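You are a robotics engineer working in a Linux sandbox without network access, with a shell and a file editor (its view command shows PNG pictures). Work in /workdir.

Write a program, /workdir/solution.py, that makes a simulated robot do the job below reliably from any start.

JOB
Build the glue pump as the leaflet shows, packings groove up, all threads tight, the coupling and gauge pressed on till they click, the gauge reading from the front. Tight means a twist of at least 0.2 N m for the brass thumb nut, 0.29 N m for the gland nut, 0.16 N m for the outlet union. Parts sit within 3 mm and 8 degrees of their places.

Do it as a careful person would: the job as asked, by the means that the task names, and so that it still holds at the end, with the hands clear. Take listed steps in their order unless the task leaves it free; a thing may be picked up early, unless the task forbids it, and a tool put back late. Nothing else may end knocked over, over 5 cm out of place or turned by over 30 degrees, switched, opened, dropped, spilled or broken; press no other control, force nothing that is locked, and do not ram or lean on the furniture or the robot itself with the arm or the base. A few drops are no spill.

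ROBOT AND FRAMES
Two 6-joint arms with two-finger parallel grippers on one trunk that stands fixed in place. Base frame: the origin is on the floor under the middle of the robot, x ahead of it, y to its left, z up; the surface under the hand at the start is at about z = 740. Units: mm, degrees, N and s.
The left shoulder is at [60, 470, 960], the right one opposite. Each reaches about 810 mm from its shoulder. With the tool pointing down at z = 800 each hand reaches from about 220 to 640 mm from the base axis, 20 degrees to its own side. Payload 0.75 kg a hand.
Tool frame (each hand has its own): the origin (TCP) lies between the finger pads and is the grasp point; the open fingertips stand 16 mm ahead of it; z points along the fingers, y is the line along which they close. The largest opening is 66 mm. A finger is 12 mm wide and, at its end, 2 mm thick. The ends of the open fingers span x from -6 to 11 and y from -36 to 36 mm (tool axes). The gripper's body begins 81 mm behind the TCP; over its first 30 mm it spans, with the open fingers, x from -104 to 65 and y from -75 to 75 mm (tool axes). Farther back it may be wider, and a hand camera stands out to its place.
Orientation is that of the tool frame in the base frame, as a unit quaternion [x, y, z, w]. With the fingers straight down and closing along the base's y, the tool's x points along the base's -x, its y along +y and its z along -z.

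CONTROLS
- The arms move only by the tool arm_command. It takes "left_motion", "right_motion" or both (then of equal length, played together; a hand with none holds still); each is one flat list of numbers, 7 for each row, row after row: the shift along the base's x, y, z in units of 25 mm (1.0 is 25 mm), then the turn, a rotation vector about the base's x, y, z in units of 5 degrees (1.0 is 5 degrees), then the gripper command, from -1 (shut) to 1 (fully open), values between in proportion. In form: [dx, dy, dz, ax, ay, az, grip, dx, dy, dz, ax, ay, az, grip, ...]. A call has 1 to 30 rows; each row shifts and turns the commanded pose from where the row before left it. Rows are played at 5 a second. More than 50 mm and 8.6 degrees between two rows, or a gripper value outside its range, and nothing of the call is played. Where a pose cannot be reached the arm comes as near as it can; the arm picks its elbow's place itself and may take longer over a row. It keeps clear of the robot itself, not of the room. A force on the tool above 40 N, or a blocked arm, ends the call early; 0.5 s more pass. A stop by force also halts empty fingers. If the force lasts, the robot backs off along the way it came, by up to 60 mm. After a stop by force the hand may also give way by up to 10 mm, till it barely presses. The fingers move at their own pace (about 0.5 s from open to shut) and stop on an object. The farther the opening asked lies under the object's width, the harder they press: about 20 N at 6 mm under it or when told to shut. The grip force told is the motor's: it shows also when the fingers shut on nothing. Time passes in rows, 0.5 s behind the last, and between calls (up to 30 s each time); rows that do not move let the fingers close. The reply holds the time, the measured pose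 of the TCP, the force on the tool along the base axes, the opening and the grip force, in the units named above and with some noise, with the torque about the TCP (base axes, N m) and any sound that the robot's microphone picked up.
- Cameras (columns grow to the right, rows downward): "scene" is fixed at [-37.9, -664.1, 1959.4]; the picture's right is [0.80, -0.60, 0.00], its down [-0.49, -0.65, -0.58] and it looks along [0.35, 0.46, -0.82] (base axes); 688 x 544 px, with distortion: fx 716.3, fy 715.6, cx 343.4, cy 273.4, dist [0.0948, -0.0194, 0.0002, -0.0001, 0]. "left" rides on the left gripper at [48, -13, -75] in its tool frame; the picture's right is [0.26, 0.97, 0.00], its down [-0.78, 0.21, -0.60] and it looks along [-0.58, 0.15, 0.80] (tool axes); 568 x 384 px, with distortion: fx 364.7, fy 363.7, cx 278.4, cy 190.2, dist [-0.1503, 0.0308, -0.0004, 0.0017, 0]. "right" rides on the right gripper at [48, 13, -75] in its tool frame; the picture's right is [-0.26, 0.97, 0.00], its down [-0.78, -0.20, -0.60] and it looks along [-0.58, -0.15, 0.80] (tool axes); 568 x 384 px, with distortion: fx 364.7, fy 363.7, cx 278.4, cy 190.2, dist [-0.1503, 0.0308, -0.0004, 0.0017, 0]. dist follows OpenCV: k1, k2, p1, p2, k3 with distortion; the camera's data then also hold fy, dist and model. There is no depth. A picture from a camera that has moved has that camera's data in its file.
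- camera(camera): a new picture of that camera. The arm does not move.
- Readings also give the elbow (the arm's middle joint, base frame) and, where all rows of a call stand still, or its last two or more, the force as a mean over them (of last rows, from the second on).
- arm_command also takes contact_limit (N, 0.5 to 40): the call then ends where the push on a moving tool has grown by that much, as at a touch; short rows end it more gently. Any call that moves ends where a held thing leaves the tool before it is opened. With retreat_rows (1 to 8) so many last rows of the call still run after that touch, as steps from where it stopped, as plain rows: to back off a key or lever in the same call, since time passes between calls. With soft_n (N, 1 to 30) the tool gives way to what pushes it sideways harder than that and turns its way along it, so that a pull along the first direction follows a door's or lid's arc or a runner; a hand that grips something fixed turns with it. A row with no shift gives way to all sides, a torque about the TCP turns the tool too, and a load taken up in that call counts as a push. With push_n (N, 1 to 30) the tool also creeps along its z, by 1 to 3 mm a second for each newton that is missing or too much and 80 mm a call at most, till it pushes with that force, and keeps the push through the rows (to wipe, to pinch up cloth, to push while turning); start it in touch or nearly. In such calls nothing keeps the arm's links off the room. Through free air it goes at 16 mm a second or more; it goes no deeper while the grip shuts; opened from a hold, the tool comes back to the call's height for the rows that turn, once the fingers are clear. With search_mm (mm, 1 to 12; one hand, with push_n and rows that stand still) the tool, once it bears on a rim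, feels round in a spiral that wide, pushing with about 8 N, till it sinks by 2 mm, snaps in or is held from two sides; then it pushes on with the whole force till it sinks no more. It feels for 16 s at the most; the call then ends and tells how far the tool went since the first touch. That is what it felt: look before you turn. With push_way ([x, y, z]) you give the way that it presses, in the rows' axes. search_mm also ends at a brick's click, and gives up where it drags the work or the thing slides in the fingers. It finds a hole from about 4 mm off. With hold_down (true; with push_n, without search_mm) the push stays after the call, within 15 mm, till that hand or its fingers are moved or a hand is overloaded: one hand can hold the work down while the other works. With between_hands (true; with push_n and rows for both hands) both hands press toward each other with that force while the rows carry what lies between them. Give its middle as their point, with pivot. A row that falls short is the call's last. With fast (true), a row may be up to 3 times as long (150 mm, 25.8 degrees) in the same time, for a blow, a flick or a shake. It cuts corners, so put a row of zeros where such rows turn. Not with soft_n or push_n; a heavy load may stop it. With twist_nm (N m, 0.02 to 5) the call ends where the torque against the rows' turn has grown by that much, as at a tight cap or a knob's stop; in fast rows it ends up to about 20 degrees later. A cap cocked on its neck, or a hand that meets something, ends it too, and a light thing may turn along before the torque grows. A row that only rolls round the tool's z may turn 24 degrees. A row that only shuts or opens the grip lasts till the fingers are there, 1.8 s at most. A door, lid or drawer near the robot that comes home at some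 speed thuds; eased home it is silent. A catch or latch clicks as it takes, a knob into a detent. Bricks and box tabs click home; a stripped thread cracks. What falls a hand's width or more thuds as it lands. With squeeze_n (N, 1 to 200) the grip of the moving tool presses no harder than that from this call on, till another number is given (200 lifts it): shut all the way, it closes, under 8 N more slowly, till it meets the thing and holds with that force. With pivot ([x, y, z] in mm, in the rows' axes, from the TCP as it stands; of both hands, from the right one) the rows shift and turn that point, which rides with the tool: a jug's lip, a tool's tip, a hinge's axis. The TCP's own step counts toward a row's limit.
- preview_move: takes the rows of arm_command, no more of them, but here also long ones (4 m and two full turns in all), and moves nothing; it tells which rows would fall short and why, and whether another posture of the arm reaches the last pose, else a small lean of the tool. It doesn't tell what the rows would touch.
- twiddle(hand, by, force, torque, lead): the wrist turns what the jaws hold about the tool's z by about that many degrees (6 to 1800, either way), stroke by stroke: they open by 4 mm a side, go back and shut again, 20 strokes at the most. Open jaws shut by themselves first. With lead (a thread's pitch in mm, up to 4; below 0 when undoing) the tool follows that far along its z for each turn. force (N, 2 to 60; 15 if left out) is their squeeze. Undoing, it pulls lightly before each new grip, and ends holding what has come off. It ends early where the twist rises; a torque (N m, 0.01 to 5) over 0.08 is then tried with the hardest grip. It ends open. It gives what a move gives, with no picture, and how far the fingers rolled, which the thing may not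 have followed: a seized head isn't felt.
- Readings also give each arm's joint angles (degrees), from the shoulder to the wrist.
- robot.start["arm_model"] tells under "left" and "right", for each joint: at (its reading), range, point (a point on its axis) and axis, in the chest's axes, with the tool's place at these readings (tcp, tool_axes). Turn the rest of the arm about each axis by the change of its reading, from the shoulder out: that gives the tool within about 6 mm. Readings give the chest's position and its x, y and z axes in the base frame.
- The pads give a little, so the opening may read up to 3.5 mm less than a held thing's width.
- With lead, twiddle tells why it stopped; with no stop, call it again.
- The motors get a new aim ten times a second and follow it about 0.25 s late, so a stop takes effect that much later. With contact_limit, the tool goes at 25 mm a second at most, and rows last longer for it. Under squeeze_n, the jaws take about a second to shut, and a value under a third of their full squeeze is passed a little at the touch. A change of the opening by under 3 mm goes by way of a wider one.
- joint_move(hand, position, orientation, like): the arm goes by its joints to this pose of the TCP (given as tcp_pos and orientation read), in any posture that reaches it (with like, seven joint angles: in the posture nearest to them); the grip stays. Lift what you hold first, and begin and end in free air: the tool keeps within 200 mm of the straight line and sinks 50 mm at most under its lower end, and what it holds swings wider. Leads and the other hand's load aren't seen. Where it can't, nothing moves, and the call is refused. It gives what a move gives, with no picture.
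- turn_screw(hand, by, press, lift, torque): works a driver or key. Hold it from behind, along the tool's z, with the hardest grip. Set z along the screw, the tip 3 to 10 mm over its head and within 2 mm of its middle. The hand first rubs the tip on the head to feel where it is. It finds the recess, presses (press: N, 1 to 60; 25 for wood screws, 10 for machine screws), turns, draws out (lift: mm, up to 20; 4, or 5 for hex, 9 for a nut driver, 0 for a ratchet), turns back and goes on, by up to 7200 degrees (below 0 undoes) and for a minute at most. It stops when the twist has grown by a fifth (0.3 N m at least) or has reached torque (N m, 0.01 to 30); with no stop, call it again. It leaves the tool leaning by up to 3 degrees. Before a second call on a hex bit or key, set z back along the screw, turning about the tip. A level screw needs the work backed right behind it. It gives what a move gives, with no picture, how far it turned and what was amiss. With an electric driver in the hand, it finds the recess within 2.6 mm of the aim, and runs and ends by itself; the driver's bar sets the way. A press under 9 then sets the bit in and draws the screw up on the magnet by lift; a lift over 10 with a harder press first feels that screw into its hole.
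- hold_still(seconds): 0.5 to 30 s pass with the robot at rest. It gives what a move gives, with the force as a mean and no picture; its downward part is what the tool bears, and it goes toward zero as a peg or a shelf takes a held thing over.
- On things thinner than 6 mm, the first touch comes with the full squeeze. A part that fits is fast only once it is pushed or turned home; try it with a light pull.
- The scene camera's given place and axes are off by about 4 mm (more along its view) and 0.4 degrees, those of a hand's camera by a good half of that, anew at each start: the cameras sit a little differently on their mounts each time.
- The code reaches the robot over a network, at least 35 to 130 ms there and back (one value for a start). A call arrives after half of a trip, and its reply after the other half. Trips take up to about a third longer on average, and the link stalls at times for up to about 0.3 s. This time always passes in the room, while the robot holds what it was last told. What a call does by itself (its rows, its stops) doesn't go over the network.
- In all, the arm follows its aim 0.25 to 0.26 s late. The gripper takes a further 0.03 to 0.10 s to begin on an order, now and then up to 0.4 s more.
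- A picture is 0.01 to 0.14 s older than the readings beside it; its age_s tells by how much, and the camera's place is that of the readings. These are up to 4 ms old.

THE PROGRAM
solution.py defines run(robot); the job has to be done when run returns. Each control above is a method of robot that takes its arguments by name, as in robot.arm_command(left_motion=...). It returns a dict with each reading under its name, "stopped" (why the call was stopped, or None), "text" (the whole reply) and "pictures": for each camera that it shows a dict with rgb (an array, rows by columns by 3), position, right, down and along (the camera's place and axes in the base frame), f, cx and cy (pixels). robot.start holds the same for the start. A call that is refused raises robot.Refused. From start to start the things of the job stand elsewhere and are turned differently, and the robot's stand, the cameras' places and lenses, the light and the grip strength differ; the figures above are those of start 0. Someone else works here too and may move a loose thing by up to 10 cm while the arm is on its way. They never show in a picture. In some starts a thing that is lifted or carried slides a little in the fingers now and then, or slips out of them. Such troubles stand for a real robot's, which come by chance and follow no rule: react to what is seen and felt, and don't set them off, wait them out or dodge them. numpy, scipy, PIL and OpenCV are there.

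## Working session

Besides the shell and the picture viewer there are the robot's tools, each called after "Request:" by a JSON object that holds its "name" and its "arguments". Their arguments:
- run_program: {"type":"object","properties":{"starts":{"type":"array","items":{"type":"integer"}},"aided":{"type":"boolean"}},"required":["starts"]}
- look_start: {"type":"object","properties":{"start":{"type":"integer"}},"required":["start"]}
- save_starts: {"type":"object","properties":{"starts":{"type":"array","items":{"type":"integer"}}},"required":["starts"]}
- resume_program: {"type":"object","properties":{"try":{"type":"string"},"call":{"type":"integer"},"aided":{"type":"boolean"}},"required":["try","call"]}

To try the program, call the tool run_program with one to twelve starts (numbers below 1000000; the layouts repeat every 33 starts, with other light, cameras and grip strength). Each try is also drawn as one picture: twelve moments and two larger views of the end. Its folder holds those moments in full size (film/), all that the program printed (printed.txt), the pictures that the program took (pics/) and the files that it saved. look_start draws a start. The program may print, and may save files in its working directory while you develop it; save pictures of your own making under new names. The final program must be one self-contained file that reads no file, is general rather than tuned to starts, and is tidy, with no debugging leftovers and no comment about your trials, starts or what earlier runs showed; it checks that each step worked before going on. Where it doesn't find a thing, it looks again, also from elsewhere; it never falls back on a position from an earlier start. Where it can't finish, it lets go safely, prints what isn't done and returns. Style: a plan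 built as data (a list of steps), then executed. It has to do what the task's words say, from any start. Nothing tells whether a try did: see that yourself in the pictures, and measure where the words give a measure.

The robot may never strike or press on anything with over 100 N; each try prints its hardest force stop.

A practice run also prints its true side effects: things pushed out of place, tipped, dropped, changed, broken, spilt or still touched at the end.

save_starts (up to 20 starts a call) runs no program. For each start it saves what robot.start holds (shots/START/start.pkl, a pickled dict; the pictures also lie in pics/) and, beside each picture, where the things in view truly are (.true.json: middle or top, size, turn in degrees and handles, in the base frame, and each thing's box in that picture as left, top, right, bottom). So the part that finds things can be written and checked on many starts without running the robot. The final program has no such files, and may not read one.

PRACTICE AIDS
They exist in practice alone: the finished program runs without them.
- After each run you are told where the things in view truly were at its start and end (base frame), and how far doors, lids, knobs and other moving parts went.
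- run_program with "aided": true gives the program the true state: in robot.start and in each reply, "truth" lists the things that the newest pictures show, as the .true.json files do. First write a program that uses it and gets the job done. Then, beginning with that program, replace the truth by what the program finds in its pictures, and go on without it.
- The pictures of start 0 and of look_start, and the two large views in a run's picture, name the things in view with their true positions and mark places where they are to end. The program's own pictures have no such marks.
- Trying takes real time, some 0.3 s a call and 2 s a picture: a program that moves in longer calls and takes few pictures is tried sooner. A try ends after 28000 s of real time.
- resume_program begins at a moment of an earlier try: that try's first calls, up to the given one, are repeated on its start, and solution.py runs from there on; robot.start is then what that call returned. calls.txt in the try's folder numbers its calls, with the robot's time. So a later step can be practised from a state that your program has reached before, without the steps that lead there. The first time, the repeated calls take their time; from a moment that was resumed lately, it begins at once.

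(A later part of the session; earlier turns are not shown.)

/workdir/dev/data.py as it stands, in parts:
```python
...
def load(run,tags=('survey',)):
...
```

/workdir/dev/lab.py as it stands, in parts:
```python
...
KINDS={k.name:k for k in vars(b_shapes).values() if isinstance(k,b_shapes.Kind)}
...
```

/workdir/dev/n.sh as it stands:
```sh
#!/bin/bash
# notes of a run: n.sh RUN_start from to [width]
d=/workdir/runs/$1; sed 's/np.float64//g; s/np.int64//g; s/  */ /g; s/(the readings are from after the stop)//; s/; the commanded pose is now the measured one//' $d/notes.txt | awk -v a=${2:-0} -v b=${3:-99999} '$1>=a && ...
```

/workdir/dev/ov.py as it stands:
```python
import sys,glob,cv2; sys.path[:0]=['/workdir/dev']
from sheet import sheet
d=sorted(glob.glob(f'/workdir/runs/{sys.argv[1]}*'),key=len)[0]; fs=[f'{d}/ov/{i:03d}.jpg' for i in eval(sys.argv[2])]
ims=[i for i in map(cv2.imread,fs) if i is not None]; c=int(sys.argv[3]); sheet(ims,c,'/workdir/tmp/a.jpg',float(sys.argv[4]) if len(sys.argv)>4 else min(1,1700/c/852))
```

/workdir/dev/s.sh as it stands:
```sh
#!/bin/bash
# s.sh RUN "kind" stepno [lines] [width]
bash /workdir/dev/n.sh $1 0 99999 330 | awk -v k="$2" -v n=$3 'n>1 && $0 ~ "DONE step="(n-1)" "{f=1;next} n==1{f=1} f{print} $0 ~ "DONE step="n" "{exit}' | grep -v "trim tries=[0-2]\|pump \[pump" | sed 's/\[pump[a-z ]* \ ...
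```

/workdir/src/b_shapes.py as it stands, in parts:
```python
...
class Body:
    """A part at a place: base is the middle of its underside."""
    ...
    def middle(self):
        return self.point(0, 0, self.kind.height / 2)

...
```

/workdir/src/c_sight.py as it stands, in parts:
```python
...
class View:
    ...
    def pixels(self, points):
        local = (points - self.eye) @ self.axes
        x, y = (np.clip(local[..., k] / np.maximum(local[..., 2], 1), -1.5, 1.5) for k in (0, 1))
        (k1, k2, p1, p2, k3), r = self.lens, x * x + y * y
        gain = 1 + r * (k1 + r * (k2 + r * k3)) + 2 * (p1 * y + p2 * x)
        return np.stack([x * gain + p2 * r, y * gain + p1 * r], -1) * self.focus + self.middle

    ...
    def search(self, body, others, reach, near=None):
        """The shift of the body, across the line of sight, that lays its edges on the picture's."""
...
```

```bash
cd /workdir; python3 dev/ov.py 038_start25 "[22,24,26,28,35,41]" 3; cat src/c_sight.py
```

```text
from b_shapes import *
import copy
from scipy import fft, special


# ------------------------------------------------------------------ the pictures

FINGER = np.array([(16, -0.3, 9.2, 0, 2), (-25, -17, 19, 3.5, 18), (-36, -21, 27, 4.5, 23),
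                   (-48, -26, 30, 6, 26), (-58, -23, 24, 7, 26.5)])


def sample(picture, pixels):
    grid = pixels.reshape(-1, pixels.shape[-2], 2).astype(np.float32)
    found = cv2.remap(picture, grid, None, cv2.INTER_LINEAR, borderMode=cv2.BORDER_REPLICATE)
    return found.reshape(pixels.shape[:-1] + picture.shape[2:])


def edge_field(picture):
    """Each pixel's edge direction as a doubled angle, of length near 1 on a clear edge."""
    dx, dy = (cv2.Sobel(picture, -1, a, 1 - a, scale=1 / 8) for a in (1, 0))
    xx, yy, xy = (cv2.transform(a * b, np.ones((1, 3))) for a, b in ((dx, dx), (dy, dy), (dx, dy)))
    return np.dstack([xx - yy, 2 * xy]) / (xx + yy + 50)[..., None]


class View:
    """One picture of a hand's camera, and where that camera truly was."""

    def __init__(self, arm, picture):
        self.arm, self.opening, self.rgb = arm, arm.opening, picture["rgb"]
        self.focus = np.array([picture["f"], picture.get("fy", picture["f"])])
        self.middle, self.lens = np.array([picture["cx"], picture["cy"]]), np.array(picture["dist"], float)
        hand = camera_axes(picture) @ arm.mount[1].T
        self.joints = arm.inverse(picture["position"] - hand @ arm.mount[0], hand, arm.joints)
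        self.place()
        self.free = self.beside_fingers()

    @property
    @lru_cache(2)
    def picture(self):
        return cv2.GaussianBlur(self.rgb.astype(np.float32), (0, 0), 0.7)

    @property
    @lru_cache(2)
    def field(self):
        return cv2.GaussianBlur(edge_field(self.picture), (0, 0), 1)

    def place(self):
        errors, mount = self.arm.errors, self.arm.mount
        self.at, self.hand, self.jacobian = self.arm.truly(self.joints)
        self.eye = self.at + self.hand @ (mount[0] + errors[6:9])
        self.axes = self.hand @ turn(errors[9:12]) @ mount[1]

    def imagined(self, joints, opening):
        """What this camera would take in from another posture."""
        view = copy.copy(self)
        view.joints, view.opening = joints, opening
        view.place()
        if opening != self.opening:
            view.free = view.beside_fingers()
        return view

    def pixels(self, points):
        local = (points - self.eye) @ self.axes
        x, y = (np.clip(local[..., k] / np.maximum(local[..., 2], 1), -1.5, 1.5) for k in (0, 1))
        (k1, k2, p1, p2, k3), r = self.lens, x * x + y * y
        gain = 1 + r * (k1 + r * (k2 + r * k3)) + 2 * (p1 * y + p2 * x)
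        return np.stack([x * gain + p2 * r, y * gain + p1 * r], -1) * self.focus + self.middle

    def beside_fingers(self):
        free = np.zeros(self.rgb.shape[:2], np.uint8)
        free[1:-1, 1:-1] = 1
        for side in -1, 1:
            for pair in zip(FINGER, FINGER[1:]):
                corners = np.array([(x, side * (self.opening / 2 + y), row[0])
                                    for row in pair for x in row[1:3] for y in row[3:]])
                hull = cv2.convexHull(self.pixels(self.at + corners @ self.hand.T).astype(np.int32))
                cv2.fillConvexPoly(free, hull, 0)
        return cv2.erode(free, cv2.getStructuringElement(cv2.MORPH_ELLIPSE, (11, 11)))

    def shows(self, pixels):
        return sample(self.free, pixels) > 0

    def edges(self, body, others=(), spacing=3.0, near=None):
        """The body's visible edge points, their pixels, the normals there, and the visible share."""
        step = spacing * norm(body.mark() - self.eye) / self.focus[0]
        points, tangents = body.kind.outline((self.eye - body.base) @ body.axes, step)
        points, tangents = body.base + points @ body.axes.T, tangents @ body.axes.T
        if near:
            close = norm(points - near[0], axis=1) < near[1]
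            points, tangents = points[close], tangents[close]
        if not len(points):
            return points, points[:, :2], points[:, :2], 0.0
        pixels = self.pixels(points)
        along = self.pixels(points + 0.1 * tangents) - pixels
        normals = along[:, ::-1] * [-1, 1] / (norm(along, axis=1)[:, None] + 1e-9)
        keep = self.shows(pixels)
        for other in others:
            keep[keep] = ~other.blocks(points[keep] + 0.004 * (self.eye - points[keep]), self.eye)
        return points[keep], pixels[keep], normals[keep], keep.mean()

    def search(self, body, others, reach, near=None):
        """The shift of the body, across the line of sight, that lays its edges on the picture's."""
        _, pixels, normals, _ = self.edges(body, others, 4.0, near)
        if len(pixels) < 8:
            return 0.0, np.zeros(3)
        depth = max((body.mark() - self.eye) @ self.axes[:, 2], 50)
        reach = int(reach * self.focus[0] / depth) + 2
        steps = np.arange(-reach, reach + 1, 1 + reach // 16)
        shifts = np.stack(np.meshgrid(steps, steps), -1).reshape(-1, 2)
        doubled = np.c_[normals[:, 0] ** 2 - normals[:, 1] ** 2, 2 * normals.prod(1)]
        scores = (sample(self.field, pixels + shifts[:, None]) * doubled).sum(2).mean(1)
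        best = np.argmax(scores - 0.03 * (norm(shifts, axis=1) / reach) ** 2)
        level = np.eye(3)[:2]
        rates = self.pixels(body.mark() + level) - self.pixels(body.mark())
        return scores[best], np.linalg.lstsq(rates.T, shifts[best], rcond=None)[0] @ level

    def nearest_edges(self, pixels, normals, width):
        """How far along each normal the picture's edge lies, and how clear it is."""
        offsets = np.arange(-width - 1.5, width + 1.51, 0.5)
        across, along = pixels[:, None] + offsets[:, None] * normals[:, None], normals[:, None, ::-1] * [1, -1]
        profile = sum(sample(self.picture, across + k * along) for k in (-1, 0, 1)) / 3
        slope, offsets = norm(profile[:, 2:] - profile[:, :-2], axis=2), offsets[2:-2]
        before, here, after = slope[:, :-2], slope[:, 1:-1], slope[:, 2:]
        merit = (here >= before) * (here > after) * np.sqrt(here) * np.exp(-(offsets / width) ** 2)
        best = np.arange(len(merit)), merit.argmax(1)
        before, here, after, found = before[best], here[best], after[best], merit[best] > 0
        miss = offsets[best[1]] + found * 0.25 * (before - after) / np.minimum(before - 2 * here + after, -1e-6)
        return miss, found * here ** 2 / (here ** 2 + 64)

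    def fit(self, guess, others=(), reach=0.0, doubt=(5, 5, 0.01, 0.01, 0.01, 3), frame=np.eye(3), near=None):
        """The pose near guess that the picture shows. doubt: mm along and degrees about frame's axes."""
        body = Body(guess.kind, guess.base, guess.axes)
        if reach:
            body.base += self.search(body, others, reach, near)[1]
        prior, moved = np.diag(np.r_[doubt[:3], np.radians(doubt[3:])] ** -2.0), np.zeros(6)
        for width in 3.5, 2.5, 2.0, 1.5, 1.5:
            points, pixels, normals, body.shown = self.edges(body, others, near=near)
            if len(points) < 12:
                body.support = body.evidence = 0.0
                return body
            miss, clear = self.nearest_edges(pixels, normals, width)
            rates = np.stack([((self.pixels(points + 0.01 * way) - pixels) * normals).sum(1) for way in np.eye(3)], 1)
            mark = body.mark()
            rates = 100 * np.c_[rates @ frame, cross(points - mark, rates) @ frame]
            step = np.zeros(6)
            for _ in range(3):
                weights = clear / (1 + ((miss - rates @ step) / (0.4 * width)) ** 2) / 4
                step = np.linalg.solve((rates.T * weights) @ rates + prior, (rates.T * weights) @ miss - prior @ moved)
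            moved += step
            rotation = turn(np.degrees(frame @ step[3:]))
            body.axes, body.base = rotation @ body.axes, mark + frame @ step[:3] + rotation @ (body.base - mark)
            body.support = np.mean(clear * np.exp(-(miss - rates @ step) ** 2))
            body.evidence = (body.support - 0.3) * len(points)
        return body

    def best_fit(self, guesses, others=(), **options):
        return max((self.fit(guess, others, **options) for guess in guesses), key=lambda fit: fit.support)

    def lying_at(self, kind, spot, others, reach, rests):
        """The part in that of its resting poses, its middle on the line of sight to spot, which the picture bears out best."""
        guesses = []
        for rest in rests:
            rise = resting(kind, rest, 0, spot).middle()[2] - spot[2]
            under = spot + (self.eye - spot) * [1, 1, 0] * rise / (self.eye - spot)[2]
            turned = []
            for bearing in range(0, kind.period if kind.pieces else 360 if rest[0] % 180 else 1, 12):
                body = resting(kind, rest, bearing, under)
                score, shift = self.search(body, others, reach)
                body.base += shift
                turned.append((score, body))
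            guesses += sorted(turned, key=lambda guess: -guess[0])[:4]
        return max((self.fit(body, others, doubt=(5, 5, 0.5, 1, 1, 8)) for _, body in guesses), key=lambda fit: fit.evidence)

    def table_colour(self):
        """The table is the bluest large surface in a picture."""
        colours = cv2.blur(self.rgb, (5, 5))[::4, ::4][self.free[::4, ::4] > 0]
        colours = colours[colours[:, 1] > 55]
        if len(colours) < 100:
            return np.array([130, 150, 165])
        blueness = tint_of(colours) @ [-1, 1] - abs(tint_of(colours).sum(1) + 0.07) / 2
        return np.median(colours[abs(blueness - np.percentile(blueness, 85)) < 0.05], 0)

    def has_colour(self, body):
        """Whether a small part shows its colour; the larger ones are known well enough by their edges."""
        kind = body.kind
        if kind.ball or kind.height > 25:
            return True
        points = np.array([(r0 + r1) / 2 * CIRCLE + (z0 + z1) / 2 * UP for _, _, r0, z0, r1, z1 in kind.cones])
        pixels = self.pixels(body.base + points @ body.axes.T)
        like, shown = likeness(sample(self.picture, pixels), self.table_colour())[kind.colour], self.shows(pixels)
        return like[shown].sum() > 0.55 * shown.sum()

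    def turned_to_fit(self, body):
        """How well each heading, in steps of one degree, lays the body's edges on the picture's."""
        points, tangents = body.kind.outline(UP * 1e4, 4.0)
        spins = np.array([spin(angle).T for angle in range(360)])
        pixels = self.pixels(body.base + points @ spins)
        x, y = np.moveaxis(self.pixels(body.base + (points + 0.1 * tangents) @ spins) - pixels, -1, 0)
        field = sample(cv2.GaussianBlur(self.field, (0, 0), 1.1), pixels)
        agreement = (field[..., 0] * (y * y - x * x) - field[..., 1] * 2 * x * y) / (x * x + y * y + 1e-9)
        return ((agreement - 0.1) * self.shows(pixels)).mean(1)

    def needle(self, gauge):
        """How red the dial is along each heading, in steps of one degree, on a line through or beside its middle."""
        lines = np.dstack(np.meshgrid(np.arange(2, 17, 0.5), np.arange(-2, 2.1, 0.4), 0))
        pixels = self.pixels(gauge.mark() + np.array([lines @ spin(angle).T for angle in range(360)]))
        red = tint_of(sample(self.picture, pixels))[..., 0]
        return ndimage.gaussian_filter1d(((red - np.median(red)) * self.shows(pixels)).mean(2).max(1), 2, mode="wrap")

    def plate_near(self, pump):
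        """The pump, shifted and turned so that its plate covers the most green and the least table."""
        grid = np.dstack(np.meshgrid(np.arange(-190, 191, 2), np.arange(-130, 131, 2), 0)) + PLATE_MIDDLE
        table, choices, (wide, deep) = self.table_colour(), [], PLATE_HALF // 2
        for angle in range(-32, 33, 2):
            axes = spin(angle) @ pump.axes
            pixels = self.pixels(pump.base + grid @ axes.T)
            like = likeness(sample(self.picture, pixels), table)
            cover = cv2.blur((like["green"] - like["table"]) * self.shows(pixels), (2 * wide + 1, 2 * deep + 1))[deep:-deep, wide:-wide]
            shift = grid[deep:-deep, wide:-wide].reshape(-1, 3)[cover.argmax()] - PLATE_MIDDLE
            choices.append((cover.max(), Body(pump.kind, pump.base + axes @ shift, axes)))
        return max(choices, key=lambda choice: choice[0])[1]

    def candidates(self, kinds):
        """Places on the table where a round top face of these kinds seems to lie."""
        height, size = self.eye[2] - TABLE, 600
        scale, nadir = height / 300, self.eye[:2]
        ahead = self.axes[:2, 2] / max(-self.axes[2, 2], 0.5)
        corner = nadir + ahead * height * 0.8 - size / 2 * scale
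        grid = np.dstack([*np.meshgrid(np.arange(size), np.arange(size), indexing="ij")]) * scale + corner
        pixels = self.pixels(np.dstack([grid, np.full((size, size), TABLE)]))
        flat, free = sample(self.picture, pixels), self.shows(pixels)
        kx, ky = np.meshgrid(fft.fftfreq(size), fft.rfftfreq(size), indexing="ij")
        k, angle = (2 * np.pi * np.hypot(kx, ky) + 1e-6).astype(np.float32), np.arctan2(ky, kx).astype(np.float32)
        field, soft = edge_field(flat) * free[..., None], np.exp(-0.3 * k * k)
        edges = soft * (fft.rfft2(field[..., 1]) * np.sin(2 * angle) - fft.rfft2(field[..., 0]) * np.cos(2 * angle))
        tints = {name: soft * fft.rfft2(like * free) for name, like in likeness(flat, self.table_colour()).items()}
        for kind in kinds:
            z, inner, outer = kind.face
            grow = height / (height - z)
            radii = [r * grow / scale * k for r in (inner, outer) if r]
            rings = fft.irfft2(edges * sum(special.j0(x) - 2 * special.j1(x) / x for x in radii)) / len(radii)
            tint = fft.irfft2(tints[kind.colour] * special.j0((inner + outer) / 2 * grow / scale * k))
            around = fft.irfft2(tints[kind.ground[0]] * special.j0(kind.ground[1] * grow / scale * k))
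            score = rings * (0.15 + 0.85 * tint) * np.clip(around / (0.85 if kind.ball else 0.6) + 0.1, 0, 1)
            peaks = np.argwhere((score == cv2.dilate(score, np.ones((15, 15)))) & (score > 0.22))
            for peak in sorted(peaks, key=lambda at: -score[tuple(at)])[:LOOSE.get(kind, 1) + 3]:
                yield score[tuple(peak)], Body(kind, [*nadir + (grid[tuple(peak)] - nadir) / grow, TABLE])


def tint_of(rgb):
    """Redness and blueness against green, which do not change with the brightness."""
    logs = np.log(np.asarray(rgb, np.float32) + 8)
    return logs[..., [0, 2]] - logs[..., 1:2]


def likeness(rgb, table):
    """How much each pixel looks like each of the materials."""
    red, blue = np.moveaxis(tint_of(rgb) - tint_of(table), -1, 0)
    light = rgb[..., 1] / np.float32(table[1])
    glare = np.clip((rgb.min(-1) - 205) / 30, 0, 1)

    def within(value, low, high, soft=0.06):
        return np.clip(np.minimum(value - low, high - value) / soft + 0.5, 0, 1)

    return {"table": within(red, -0.13, 0.08, 0.04) * within(blue, -0.07, 0.1, 0.04) * within(light, 0.5, 9),
            "black": within(light, -1, 0.55) * within(blue, -0.15, 0.2),
            "bright": within(light / (cv2.medianBlur(rgb[..., 1].astype(np.uint8), 31) + 1.0) * table[1], 1.08, 9, 0.15)
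            * within(blue, -0.3, 0.1),
            "steel": within(red, -0.2, 0.24) * within(blue, -0.2, 0.15),
            "white": np.maximum(within(red - blue, 0.09, 0.42) * within(blue, -0.24, 0.03), glare),
            "brass": np.maximum(within(red, 0.1, 0.55) * within(blue, -1.4, -0.2), 0.7 * glare),
            "orange": within(red, 0.5, 1.3) * within(blue, -1.5, -0.33),
            "red": within(red, 0.6, 3) * within(blue, -0.75, 0.3),
            "blue": within(red, -2, -0.25) * within(blue, 0.15, 1),
            "green": within(red, -0.8, -0.04) * within(blue, -0.6, -0.16)}
```

View /workdir/tmp/a.jpg

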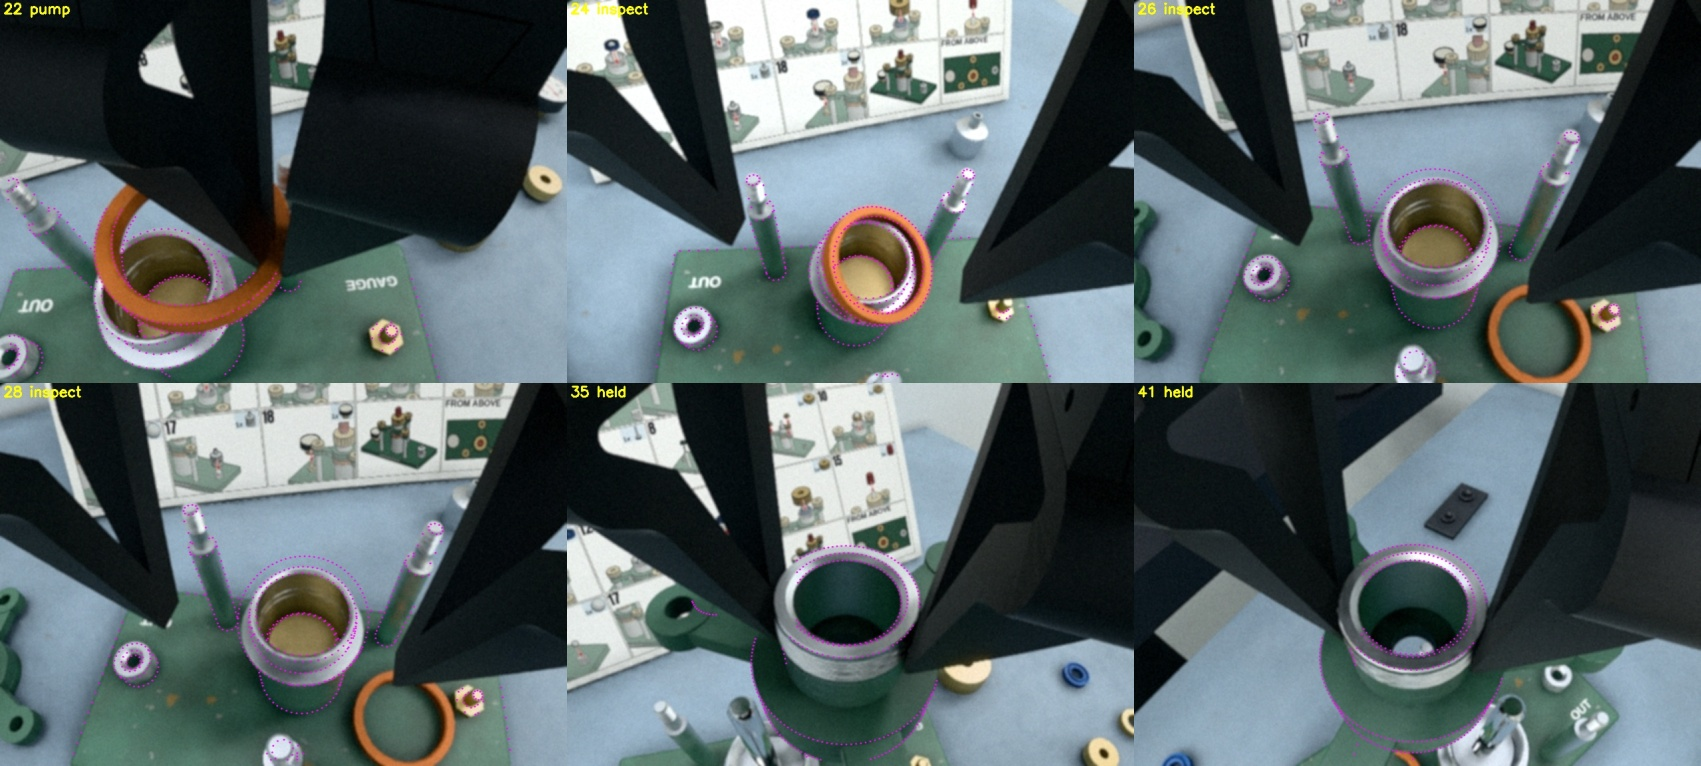

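```bash
cd /workdir; for s in 7 15 17 20 21 22 23 29 30 32 49; do echo "== $s"; bash dev/s.sh 038_start$s x 5 60 200 | grep "plan\|hover\|hook\|wiggled\|tamp\|inspect" | grep -v "relay=\[" | sed 's/F=.*//; s/Ps0.00//; s/ yaw=[-0-9.]*//' | head -9; done
```

```text
== 7
164 plan kind=gasket arm=left lean=0 cost=1.77 relay=None
182 hover d=[2.8 1.3 0.4] 
183 hook out=[ 0.9 0.4 -0.0] d=[-1.5 0.1 1.0] 
184 hook out=[ 0.9 0.4 -0.0] d=[-1.3 -0.3 -4.0] 
191 inspect s0.62 v0.61  d=[-0.1 -0.8 0.1] tilt=1.00 =gasket(401,86,86 t0 y132) #24
193 inspect s0.58 v0.66  d=[-0.2 -0.7 0.2] tilt=0.69 =gasket(401,86,86 t0 y132) #26
== 15
159 plan kind=gasket arm=left lean=8 cost=5.38 relay=None
176 hover d=[ 1.7 0.2 -1.2] 
177 hook out=[ 1.0 0.2 -0.0] d=[-1.0 -0.2 2.0] 
178 hook out=[ 1.0 0.2 -0.0] d=[-0.8 -0.6 -3.5] 
180 wiggled d=[ 1.1 -0.6 -3.6] 
187 inspect s0.62 v0.68  d=[-0.4 -0.3 0.2] tilt=1.45 =gasket(432,50,86 t0 y73) #24
189 inspect s0.68 v0.66  d=[-0.5 -0.5 0.2] tilt=0.68 =gasket(432,50,86 t0 y73) #26
== 17
210 plan kind=gasket arm=left lean=0 cost=0.53 relay=None
228 hover d=[2.9 1.9 0.3] 
229 hook out=[ 0.9 0.5 -0.0] d=[-0.3 1.5 1.0] 
230 hook out=[ 0.9 0.5 -0.0] d=[-0.6 -0.2 -2.4] 
232 wiggled d=[ 0.3 0.2 -2.7] 
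239 inspect s0.62 v0.67  d=[-0.0 -0.3 -0.4] tilt=0.68 =gasket(458,129,86 t0 y54) #25
241 inspect s0.63 v0.68  d=[-0.1 -0.3 -0.4] tilt=0.74 =gasket(458,129,86 t0 y54) #27
== 20
375 plan kind=gasket arm=left lean=0 cost=2.47 relay=None
396 hover d=[ 2.7 -1.7 -0.7] 
397 hook out=[ 0.8 -0.6 -0.0] d=[-0.8 0.2 3.4] 
398 hook out=[ 0.8 -0.6 -0.0] d=[-0.5 -0.5 -1.5] 
400 wiggled d=[ 1.7 -2.4 -2.1] 
407 inspect s0.60 v0.86  d=[0.7 0.3 7.9] tilt=13.40 =gasket(440,83,93 t12 y113) #117
412 tamp arm=left lean=6.58 out=[-1.0 0.0 0.0] top=[-21.7 1.2 7.5] went=[-2.4 -1.0 -5.9] 
417 inspect s0.70 v0.57  d=[ 0.6 -1.4 -0.1] tilt=1.62 =gasket(439,82,86 t0 y116) #119
419 inspect s0.72 v0.62  d=[ 0.6 -1.4 -0.1] tilt=1.24 =gasket(439,82,86 t0 y116) #121
== 21
156 plan kind=gasket arm=left lean=0 cost=1.08 relay=None
176 hover d=[2.9 0.9 0.7] 
177 hook out=[ 0.7 0.7 -0.0] d=[ 0.5 -1.2 2.2] 
178 hook out=[ 0.7 0.7 -0.0] d=[ 0.3 -1.2 -2.8] 
180 wiggled d=[ 0.8 -0.8 -2.6] 
187 inspect s0.73 v0.78  d=[-0.4 -0.5 6.3] tilt=12.47 =gasket(439,132,92 t13 y-59) #26
194 tamp arm=left lean=-0.75 out=[-0.9 -0.3 -0.0] top=[-21.7 -8.2 5.5] went=[-1.5 0.7 -4.4] 
198 inspect s0.76 v0.64  d=[ 0.2 -0.8 0.5] tilt=1.79 =gasket(439,132,86 t0 y-57) #28
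200 inspect s0.74 v0.63  d=[ 0.2 -0.9 0.3] tilt=1.72 =gasket(439,132,86 t0 y-57) #30
== 22
165 plan kind=gasket arm=left lean=0 cost=0.92 relay=None
184 hover d=[ 1.8 1.9 -0.4] 
185 hook out=[ 0.7 0.7 -0.0] d=[-0.2 -1.1 0.6] 
186 hook out=[ 0.7 0.7 -0.0] d=[-0.2 -2.2 -4.9] 
193 inspect s0.65 v0.70  d=[0.0 1.1 1.2] tilt=0.60 =gasket(422,111,86 t0 y13) #24
195 inspect s0.62 v0.69  d=[0.1 1.2 1.1] tilt=0.59 =gasket(422,111,86 t0 y13) #26
== 23
159 plan kind=gasket arm=left lean=0 cost=1.39 relay=None
175 hover d=[ 2.1 0.1 -2.0] 
176 hook out=[ 1.0 -0.3 -0.0] d=[-2.2 0.3 2.6] 
177 hook out=[ 1.0 -0.3 -0.0] d=[-1.8 0.3 -2.4] 
179 wiggled d=[-0.1 -2.4 -3.7] 
186 inspect s0.68 v0.62  d=[-0.9 0.0 -0.3] tilt=2.91 =gasket(358,23,86 t0 y97) #24
188 inspect s0.70 v0.62  d=[-0.8 -0.1 -0.4] tilt=2.72 =gasket(358,23,86 t0 y97) #26
== 29
== 30
166 plan kind=gasket arm=left lean=8 cost=6.12 relay=None
179 hover d=[ 3.1 -0.3 -2.6] 
180 hook out=[ 1.0 0.1 -0.0] d=[-1.2 -0.1 3.8] 
181 hook out=[ 1.0 0.1 -0.0] d=[-0.9 -0.4 -3.1] 
183 wiggled d=[ 1.0 -1.2 -3.1] 
189 inspect s0.71 v0.68  d=[ 0.0 -0.6 0.4] tilt=0.49 =gasket(452,62,86 t0 y-10) #24
191 inspect s0.70 v0.68  d=[ 0.0 -0.5 0.4] tilt=0.30 =gasket(452,62,86 t0 y-10) #26
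== 32
154 plan kind=gasket arm=left lean=0 cost=0.54 relay=None
167 hover d=[2.0 2.5 0.4] 
168 hook out=[ 0.6 0.8 -0.0] d=[-0.7 -0.2 0.1] 
169 hook out=[ 0.6 0.8 -0.0] d=[-0.4 -1.0 -3.5] 
175 inspect s0.66 v0.70  d=[-0.2 0.3 0.4] tilt=2.22 =gasket(431,152,86 t0 y104) #24
177 inspect s0.67 v0.70  d=[-0.4 0.6 1.0] tilt=0.71 =gasket(431,152,86 t0 y104) #26
== 49
245 plan kind=gasket arm=right lean=22 cost=20.93 relay=None
264 hover d=[-2.0 1.6 -1.7] 
265 hook out=[-0.5 0.9 0.0] d=[ 0.6 -1.2 -2.6] 
266 hook out=[-0.5 0.9 0.0] d=[ 1.4 -0.2 -2.4] 
268 wiggled d=[ 0.6 1.2 -2.6] 
274 inspect s0.77 v0.64  d=[0.5 0.0 0.6] tilt=1.78 =gasket(501,-42,86 t0 y-148) #29
276 inspect s0.79 v0.62  d=[ 0.5 -0.2 0.3] tilt=2.11 =gasket(501,-42,86 t0 y-148) #31
```

```bash
cd /workdir; bash dev/s.sh 038_start29 x 2 45 190; echo; bash dev/s.sh 038_start20 x 2 200 190 | grep -v "search *ev=\[\]" | head -50
```

```text
79 plan kind=large ball arm=left lean=8 cost=2.57 relay=None
82 pick s0.36 v1.00 moved=[-0.2 0.0 -0.0] yaw=0.06 tilt=0.00 truth=ball(405,280,9 t0 y17) #6
84 search s0.53 v1.00 [large ball [540.6 41.2 740.0] s0.28 v0.60] [large ball [402.6 281.2 740.0] s0.53 v1.00] ev=[7, 0, 7] #7
86 search s0.54 v1.00 [large ball [287.7 79.6 740.0] s0.33 v1.00] [large ball [379.2 392.9 740.0] s0.11 v1.00] ev=[7, 1, -6] #8
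88 search s0.43 v1.00 ev=[4] #9
90 search s0.60 v1.00 ev=[9] #10
92 search s0.55 v1.00 [large ball [403.4 280.8 740.0] s0.53 v1.00] ev=[8, 7] #11
95 search ev=[] #12
97 search s0.42 v1.00 [large ball [287.9 81.2 740.0] s0.20 v1.00] ev=[4, -3] #13
99 search s0.54 v1.00 ev=[7] #14
101 search s0.00 v0.20 ev=[0] #15
103 search s0.61 v1.00 ev=[9] #16
105 search ev=[] #17
107 search ev=[] #18
109 search ev=[] #19
112 search ev=[] #20
114 search ev=[] #21
118 search s0.21 v1.00 ev=[-3] #22
120 search s0.33 v1.00 [large ball [ 632.9 -192.5 740.0] s0.28 v1.00] [large ball [ 541.9 -279.3 740.0] s0.00 v0.00] ev=[1, -1, 0] #23
122 search s0.19 v1.00 [large ball [ 448.2 -154.3 740.0] s0.00 v0.13] ev=[-3, 0] #24
124 search ev=[] #25
126 search ev=[] #26
128 search ev=[] #27
130 search ev=[] #28
132 search ev=[] #29
135 search s0.22 v1.00 ev=[-2] #30
137 search s0.24 v1.00 [large ball [ 716.2 -187.6 740.0] s0.18 v1.00] ev=[-2, -4] #31
137 TROUBLE why=the large ball was not found
141 refind Ps0.69 moved=[-0.8 0.8 0.9] yaw=0.10 #32
143 search ev=[] #33
145 search s0.19 v1.00 [large ball [474.4 -12.5 740.0] s0.39 v0.47] ev=[-3, 1] #34
147 search ev=[] #35
150 search s0.58 v1.00 [large ball [385.6 -17.7 740.0] s0.11 v0.80] ev=[8, -5] #36
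150 plan kind=large ball arm=left lean=8 cost=2.57 relay=None
152 pick s0.37 v1.00 moved=[-0.5 1.0 0.0] yaw=-0.13 tilt=0.02 truth=ball(405,280,9 t0 y17) #37
154 search s0.52 v1.00 [large ball [544.7 43.0 740.0] s0.28 v0.60] [large ball [403.0 281.6 740.0] s0.51 v1.00] ev=[7, 0, 6] #38
156 search s0.57 v1.00 [large ball [254.5 56.7 740.0] s0.38 v1.00] [large ball [401.9 397.6 740.0] s0.11 v1.00] ev=[8, 2, -6] #39
158 search s0.48 v1.00 [large ball [532.0 343.8 740.0] s0.37 v0.90] ev=[5, 2] #40
160 search s0.58 v1.00 [large ball [488.6 281.9 740.0] s0.17 v0.97] [large ball [512.6 348.1 740.0] s0.30 v0.93] ev=[9, -4, 0] #41
163 search s0.51 v1.00 [large ball [404.1 281.4 740.0] s0.56 v1.00] ev=[6, 8] #42
165 search ev=[] #43
167 search s0.50 v1.00 [large ball [287.7 81.2 740.0] s0.19 v1.00] ev=[6, -3] #44
169 search s0.51 v1.00 [large ball [385.3 -18.0 740.0] s0.14 v0.87] [large ball [401.4 279.1 740.0] s0.59 v1.00] ev=[6, -4, 9] #45
171 search s0.00 v0.20 ev=[0] #46
173 search s0.63 v1.00 [large ball [417.9 424.8 740.0] s0.11 v1.00] ev=[10, -6] #47

75 plan kind=large ball arm=left lean=8 cost=5.70 relay=None
78 pick s0.39 v1.00 moved=[-2.6 1.0 0.0] yaw=0.06 tilt=0.00 truth=ball(376,272,9 t0 y-93) #6
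80 search s0.51 v1.00 [large ball [558.3 32.2 740.0] s0.34 v0.97] [large ball [552.1 129.5 740.0] s0.32 v1.00] [large ball [381.3 273.7 740.0] s0.57 v1.00] ev=[6, 1, 1, 8] #7
82 search s0.65 v1.00 [large ball [477.9 88.0 760.0] s0.13 v0.87] [large ball [384.3 270.0 740.0] s0.65 v1.00] ev=[11, -4, 11] #8
84 search s0.47 v1.00 [large ball [385.0 270.9 740.0] s0.48 v1.00] ev=[5, 5] #9
86 search s0.51 v1.00 [large ball [440.9 137.2 740.0] s0.39 v1.00] [large ball [385.0 270.7 740.0] s0.62 v1.00] ev=[6, 3, 10] #10
89 search s0.48 v1.00 [large ball [558.0 52.0 740.0] s0.29 v0.93] [large ball [551.3 132.4 740.0] s0.33 v1.00] ev=[5, 0, 1] #11
91 search s0.27 v0.93 ev=[-1] #12
93 search s0.46 v1.00 [large ball [383.7 271.8 740.0] s0.46 v1.00] ev=[5, 5] #13
95 search s0.51 v1.00 [large ball [474.4 1.3 740.0] s0.26 v0.83] ev=[6, -1] #14
97 search s0.28 v1.00 ev=[0] #15
99 search s0.61 v1.00 ev=[9] #16
103 search s0.00 v0.27 ev=[0] #18
106 search s0.00 v0.27 ev=[0] #19
114 search s0.42 v1.00 [large ball [580.4 107.1 740.0] s0.24 v1.00] [large ball [453.4 128.6 740.0] s0.14 v0.77] ev=[3, -2, -4] #22
120 search s0.26 v0.70 ev=[-1] #25
133 TROUBLE why=the large ball was not found
137 refind Ps0.68 moved=[ 0.5 -0.1 0.5] yaw=0.21 #32
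141 search s0.25 v1.00 ev=[-2] #34
144 search s0.19 v0.97 ev=[-3] #35
146 search s0.46 v1.00 [large ball [552.1 132.4 740.0] s0.24 v1.00] ev=[5, -2] #36
146 plan kind=large ball arm=left lean=8 cost=5.80 relay=None
148 pick s0.38 v1.00 moved=[-1.5 2.1 0.0] yaw=0.04 tilt=0.02 truth=ball(376,272,9 t0 y-93) #37
150 search s0.39 v1.00 [large ball [530.0 21.5 740.0] s0.21 v1.00] [large ball [552.0 129.7 740.0] s0.32 v1.00] ev=[3, -3, 1] #38
152 search s0.62 v1.00 [large ball [478.9 85.6 760.0] s0.11 v0.87] [large ball [537.9 156.2 740.0] s0.32 v1.00] [large ball [384.7 270.0 740.0] s0.62 v1.00] ev=[10, -5, 1, 10] #39
154 search s0.49 v1.00 ev=[6] #40
157 search s0.41 v1.00 [large ball [436.6 134.6 740.0] s0.30 v1.00] ev=[3, 0] #41
159 search s0.39 v1.00 [large ball [557.5 52.6 740.0] s0.23 v0.90] [large ball [384.8 270.7 740.0] s0.54 v1.00] ev=[3, -2, 7] #42
161 search s0.32 v1.00 ev=[0] #43
163 search s0.49 v1.00 [large ball [383.0 271.4 740.0] s0.49 v1.00] ev=[6, 6] #44
165 search s0.49 v1.00 ev=[6] #45
167 search s0.29 v1.00 ev=[0] #46
169 search s0.55 v1.00 ev=[7] #47
174 search s0.00 v0.37 ev=[0] #49
176 search s0.00 v0.23 ev=[0] #50
183 search s0.37 v1.00 [large ball [579.4 108.7 740.0] s0.20 v1.00] [large ball [451.2 129.5 740.0] s0.21 v0.77] ev=[2, -3, -2] #53
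185 search s0.41 v1.00 ev=[3] #54
202 TROUBLE why=the large ball was not found
206 refind Ps0.68 moved=[-0.0 -0.3 0.0] yaw=-0.06 #63
210 search s0.24 v1.00 [large ball [546.0 133.7 740.0] s0.25 v1.00] ev=[-2, -2] #65
213 search s0.26 v0.97 ev=[-1] #66
215 search s0.49 v1.00 [large ball [551.4 133.2 740.0] s0.31 v1.00] [large ball [579.6 62.5 740.0] s0.29 v1.00] ev=[6, 0, 0] #67
215 plan kind=large ball arm=left lean=8 cost=5.83 relay=None
217 pick s0.38 v1.00 moved=[-4.5 2.7 0.0] yaw=0.17 tilt=0.01 truth=ball(376,272,9 t0 y-93) #68
219 search s0.50 v1.00 [large ball [529.5 20.6 740.0] s0.21 v1.00] [large ball [551.8 129.2 740.0] s0.31 v1.00] [large ball [382.0 270.8 740.0] s0.50 v1.00] ev=[6, -3, 0, 6] #69
221 search s0.55 v1.00 [large ball [382.0 271.2 740.0] s0.54 v1.00] ev=[7, 7] #70
223 search s0.47 v1.00 ev=[5] #71
226 search s0.58 v1.00 [large ball [443.2 136.5 740.0] s0.31 v1.00] ev=[8, 0] #72
228 search s0.47 v1.00 [large ball [558.1 52.2 740.0] s0.22 v0.87] [large ball [381.7 273.5 740.0] s0.44 v1.00] ev=[5, -2, 4] #73
230 search s0.27 v0.97 ev=[-1] #74
```

```bash
cd /workdir; cat dev/sheet.py; cat tmp/g1.py; python3 - <<'E'
import glob,pickle,re,cv2,numpy as np,sys
sys.path[:0]=['dev','src']; import lab
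tiles=[]
for d in sorted(glob.glob('runs/03[368]_*')):
    for l in open(d+'/notes.txt'):
        m=re.search(r' pick \[(large|small) ball .*s([\d.]+) v.*truth=(.*) #(\d+)',l)
        if m and len([t for t in tiles if t[0]==(d,m[1])])<1:
            tag,v,bs=pickle.load(open(f'{d}/ov/{int(m[4]):03d}.pkl','rb')); b=lab.b_shapes.Body(lab.KINDS[bs[0][0]],bs[0][1],bs[0][2])
            c=v.pixels(b.middle()[None])[0]; im=cv2.getRectSubPix(v.rgb,(80,80),tuple(map(float,c))); im=cv2.resize(im[::-1,::-1,::-1].copy(),(168,168),interpolation=cv2.INTER_CUBIC)
            cv2.putText(im,f'{d[6:8]}.{d[14:]} {m[2]}',(2,14),0,.5,(0,255,255),1); tiles.append(((d,m[1]),im))
ims=[t[1] for t in tiles]; ims+=[ims[0]*0]*(-len(ims)%10)
cv2.imwrite('tmp/a.jpg',np.vstack([np.hstack(ims[i:i+10]) for i in range(0,len(ims),10)]))
E
```

```text
import sys,pickle,cv2,numpy as np
def sheet(ims,cols,out,scale=1,tags=None):
    L=[]
    for i,im in enumerate(ims):
        im=cv2.resize(np.ascontiguousarray(im),None,fx=scale,fy=scale,interpolation=cv2.INTER_CUBIC if scale>1 else cv2.INTER_AREA)
        if tags: cv2.putText(im,str(tags[i]),(4,16),0,0.55,(0,255,255),1)
        L.append(im)
    H=max(i.shape[0] for i in L);W=max(i.shape[1] for i in L)
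    L=[cv2.copyMakeBorder(i,0,H-i.shape[0],0,W-i.shape[1],0) for i in L]
    while len(L)%cols: L.append(L[0]*0)
    cv2.imwrite(out,np.vstack([np.hstack(L[i:i+cols]) for i in range(0,len(L),cols)]))
if __name__=='__main__':
    log=pickle.load(open(sys.argv[1]+'/log.pkl','rb'))
    idx=eval(sys.argv[2]); cols=int(sys.argv[3]); sc=float(sys.argv[4])
    idx=[i for i in idx if i<len(log)]
    sheet([log[i]['pic']['rgb'][::-1,::-1,::-1] if log[i]['hand']!='scene' else log[i]['pic']['rgb'][:,:,::-1] for i in idx],cols,'/workdir/tmp/a.jpg',sc,[f"{i} {log[i]['tag']}" for i in idx])
import sys,glob,pickle,re,time; sys.path[:0]=['/workdir/dev','/workdir/src']
import lab; from f_job import *
from sheet import sheet
def overlay(view,bodies,txt='',size=150):
    im=cv2.resize(np.ascontiguousarray(view.rgb[::-1,::-1,::-1]),None,fx=2,fy=2,interpolation=cv2.INTER_CUBIC); W=np.array([567,383])
    b=bodies[0]
    for p in view.edges(b,bodies[1:],4)[1]: cv2.circle(im,tuple(((W-p+.5)*2*16-8).astype(int).tolist()),16,(255,0,255),-1,cv2.LINE_AA,4)
    c=((W-view.pixels(b.middle()))*2).astype(int); im=cv2.getRectSubPix(im,(size*2+60,size*2+60),(float(c[0]),float(c[1]))); cv2.putText(im,txt,(5,20),0,.55,(0,255,255),2); return im
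def cases(kind,tag,pat='03[3-6]*'):
    for d in sorted(glob.glob('/workdir/runs/'+pat)):
        try: L=open(d+'/notes.txt').read().split('\n')
        except: continue
        for l in L:
            if re.match(rf'\d+ {tag} \[{kind.name} ',l):
                n=int(l.split('#')[-1]); t,v,bs=pickle.load(open(f'{d}/ov/{n:03d}.pkl','rb')); yield d.split('/')[-1],n,l,v,bs
def pump_at(k,base,axes): return Body(pump_of([*FOOT.pieces,*[(s.kind,s.at) for s in PLAN[:k]]]),base,axes)
if __name__=='__main__':
  ims=[]
  for d,n,l,v,bs in cases(GASKET,'inspect'):
    pump=pump_at(4,*bs[1][1:]); t0=time.time(); fits=[]
    for tilt,level,count in (0,82,1),(0,88,1),(0,96,1),(9,86,12),(16,89,12),(22,92,12),(6,95,12):
        for a in np.arange(count)*360/count:
            fits.append(v.fit(Body(GASKET,pump.point(0,0,level)+spin(a)[:,0]*max(tilt-14,0)/3,turn(spin(a)[:,1]*tilt)),[pump],doubt=(2,2,3,6,6,1)))
    def orange(b):
        pts=b.base+(25*CIRCLE+8*UP)@b.axes.T; pts=np.vstack([pts,b.base+(25*CIRCLE@spin(15)+8*UP)@b.axes.T]); px=v.pixels(pts); ok=v.shows(px)&~pump.blocks(pts+.004*(v.eye-pts),v.eye)
        return likeness(sample(v.picture,px),v.table_colour())['orange'][ok].mean()
    fits.sort(key=lambda f:-f.support)
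    print(d,l.split('truth=')[1],' | '.join(f"s{f.support:.2f} o{orange(f):.2f} z{f.middle()[2]-pump.base[2]:.0f} t{f.tilt():.0f} h{heading(-f.axes[:,2]):.0f}" for f in fits[:1]+[max(fits,key=lambda f:f.support*orange(f))]),round(time.time()-t0,1))
    f=fits[0]; ims.append(overlay(v,[f,pump],d[4:]+' '+l.split('truth=')[1][-18:]))
  sheet(ims,5,'/workdir/tmp/a.jpg',1)
```

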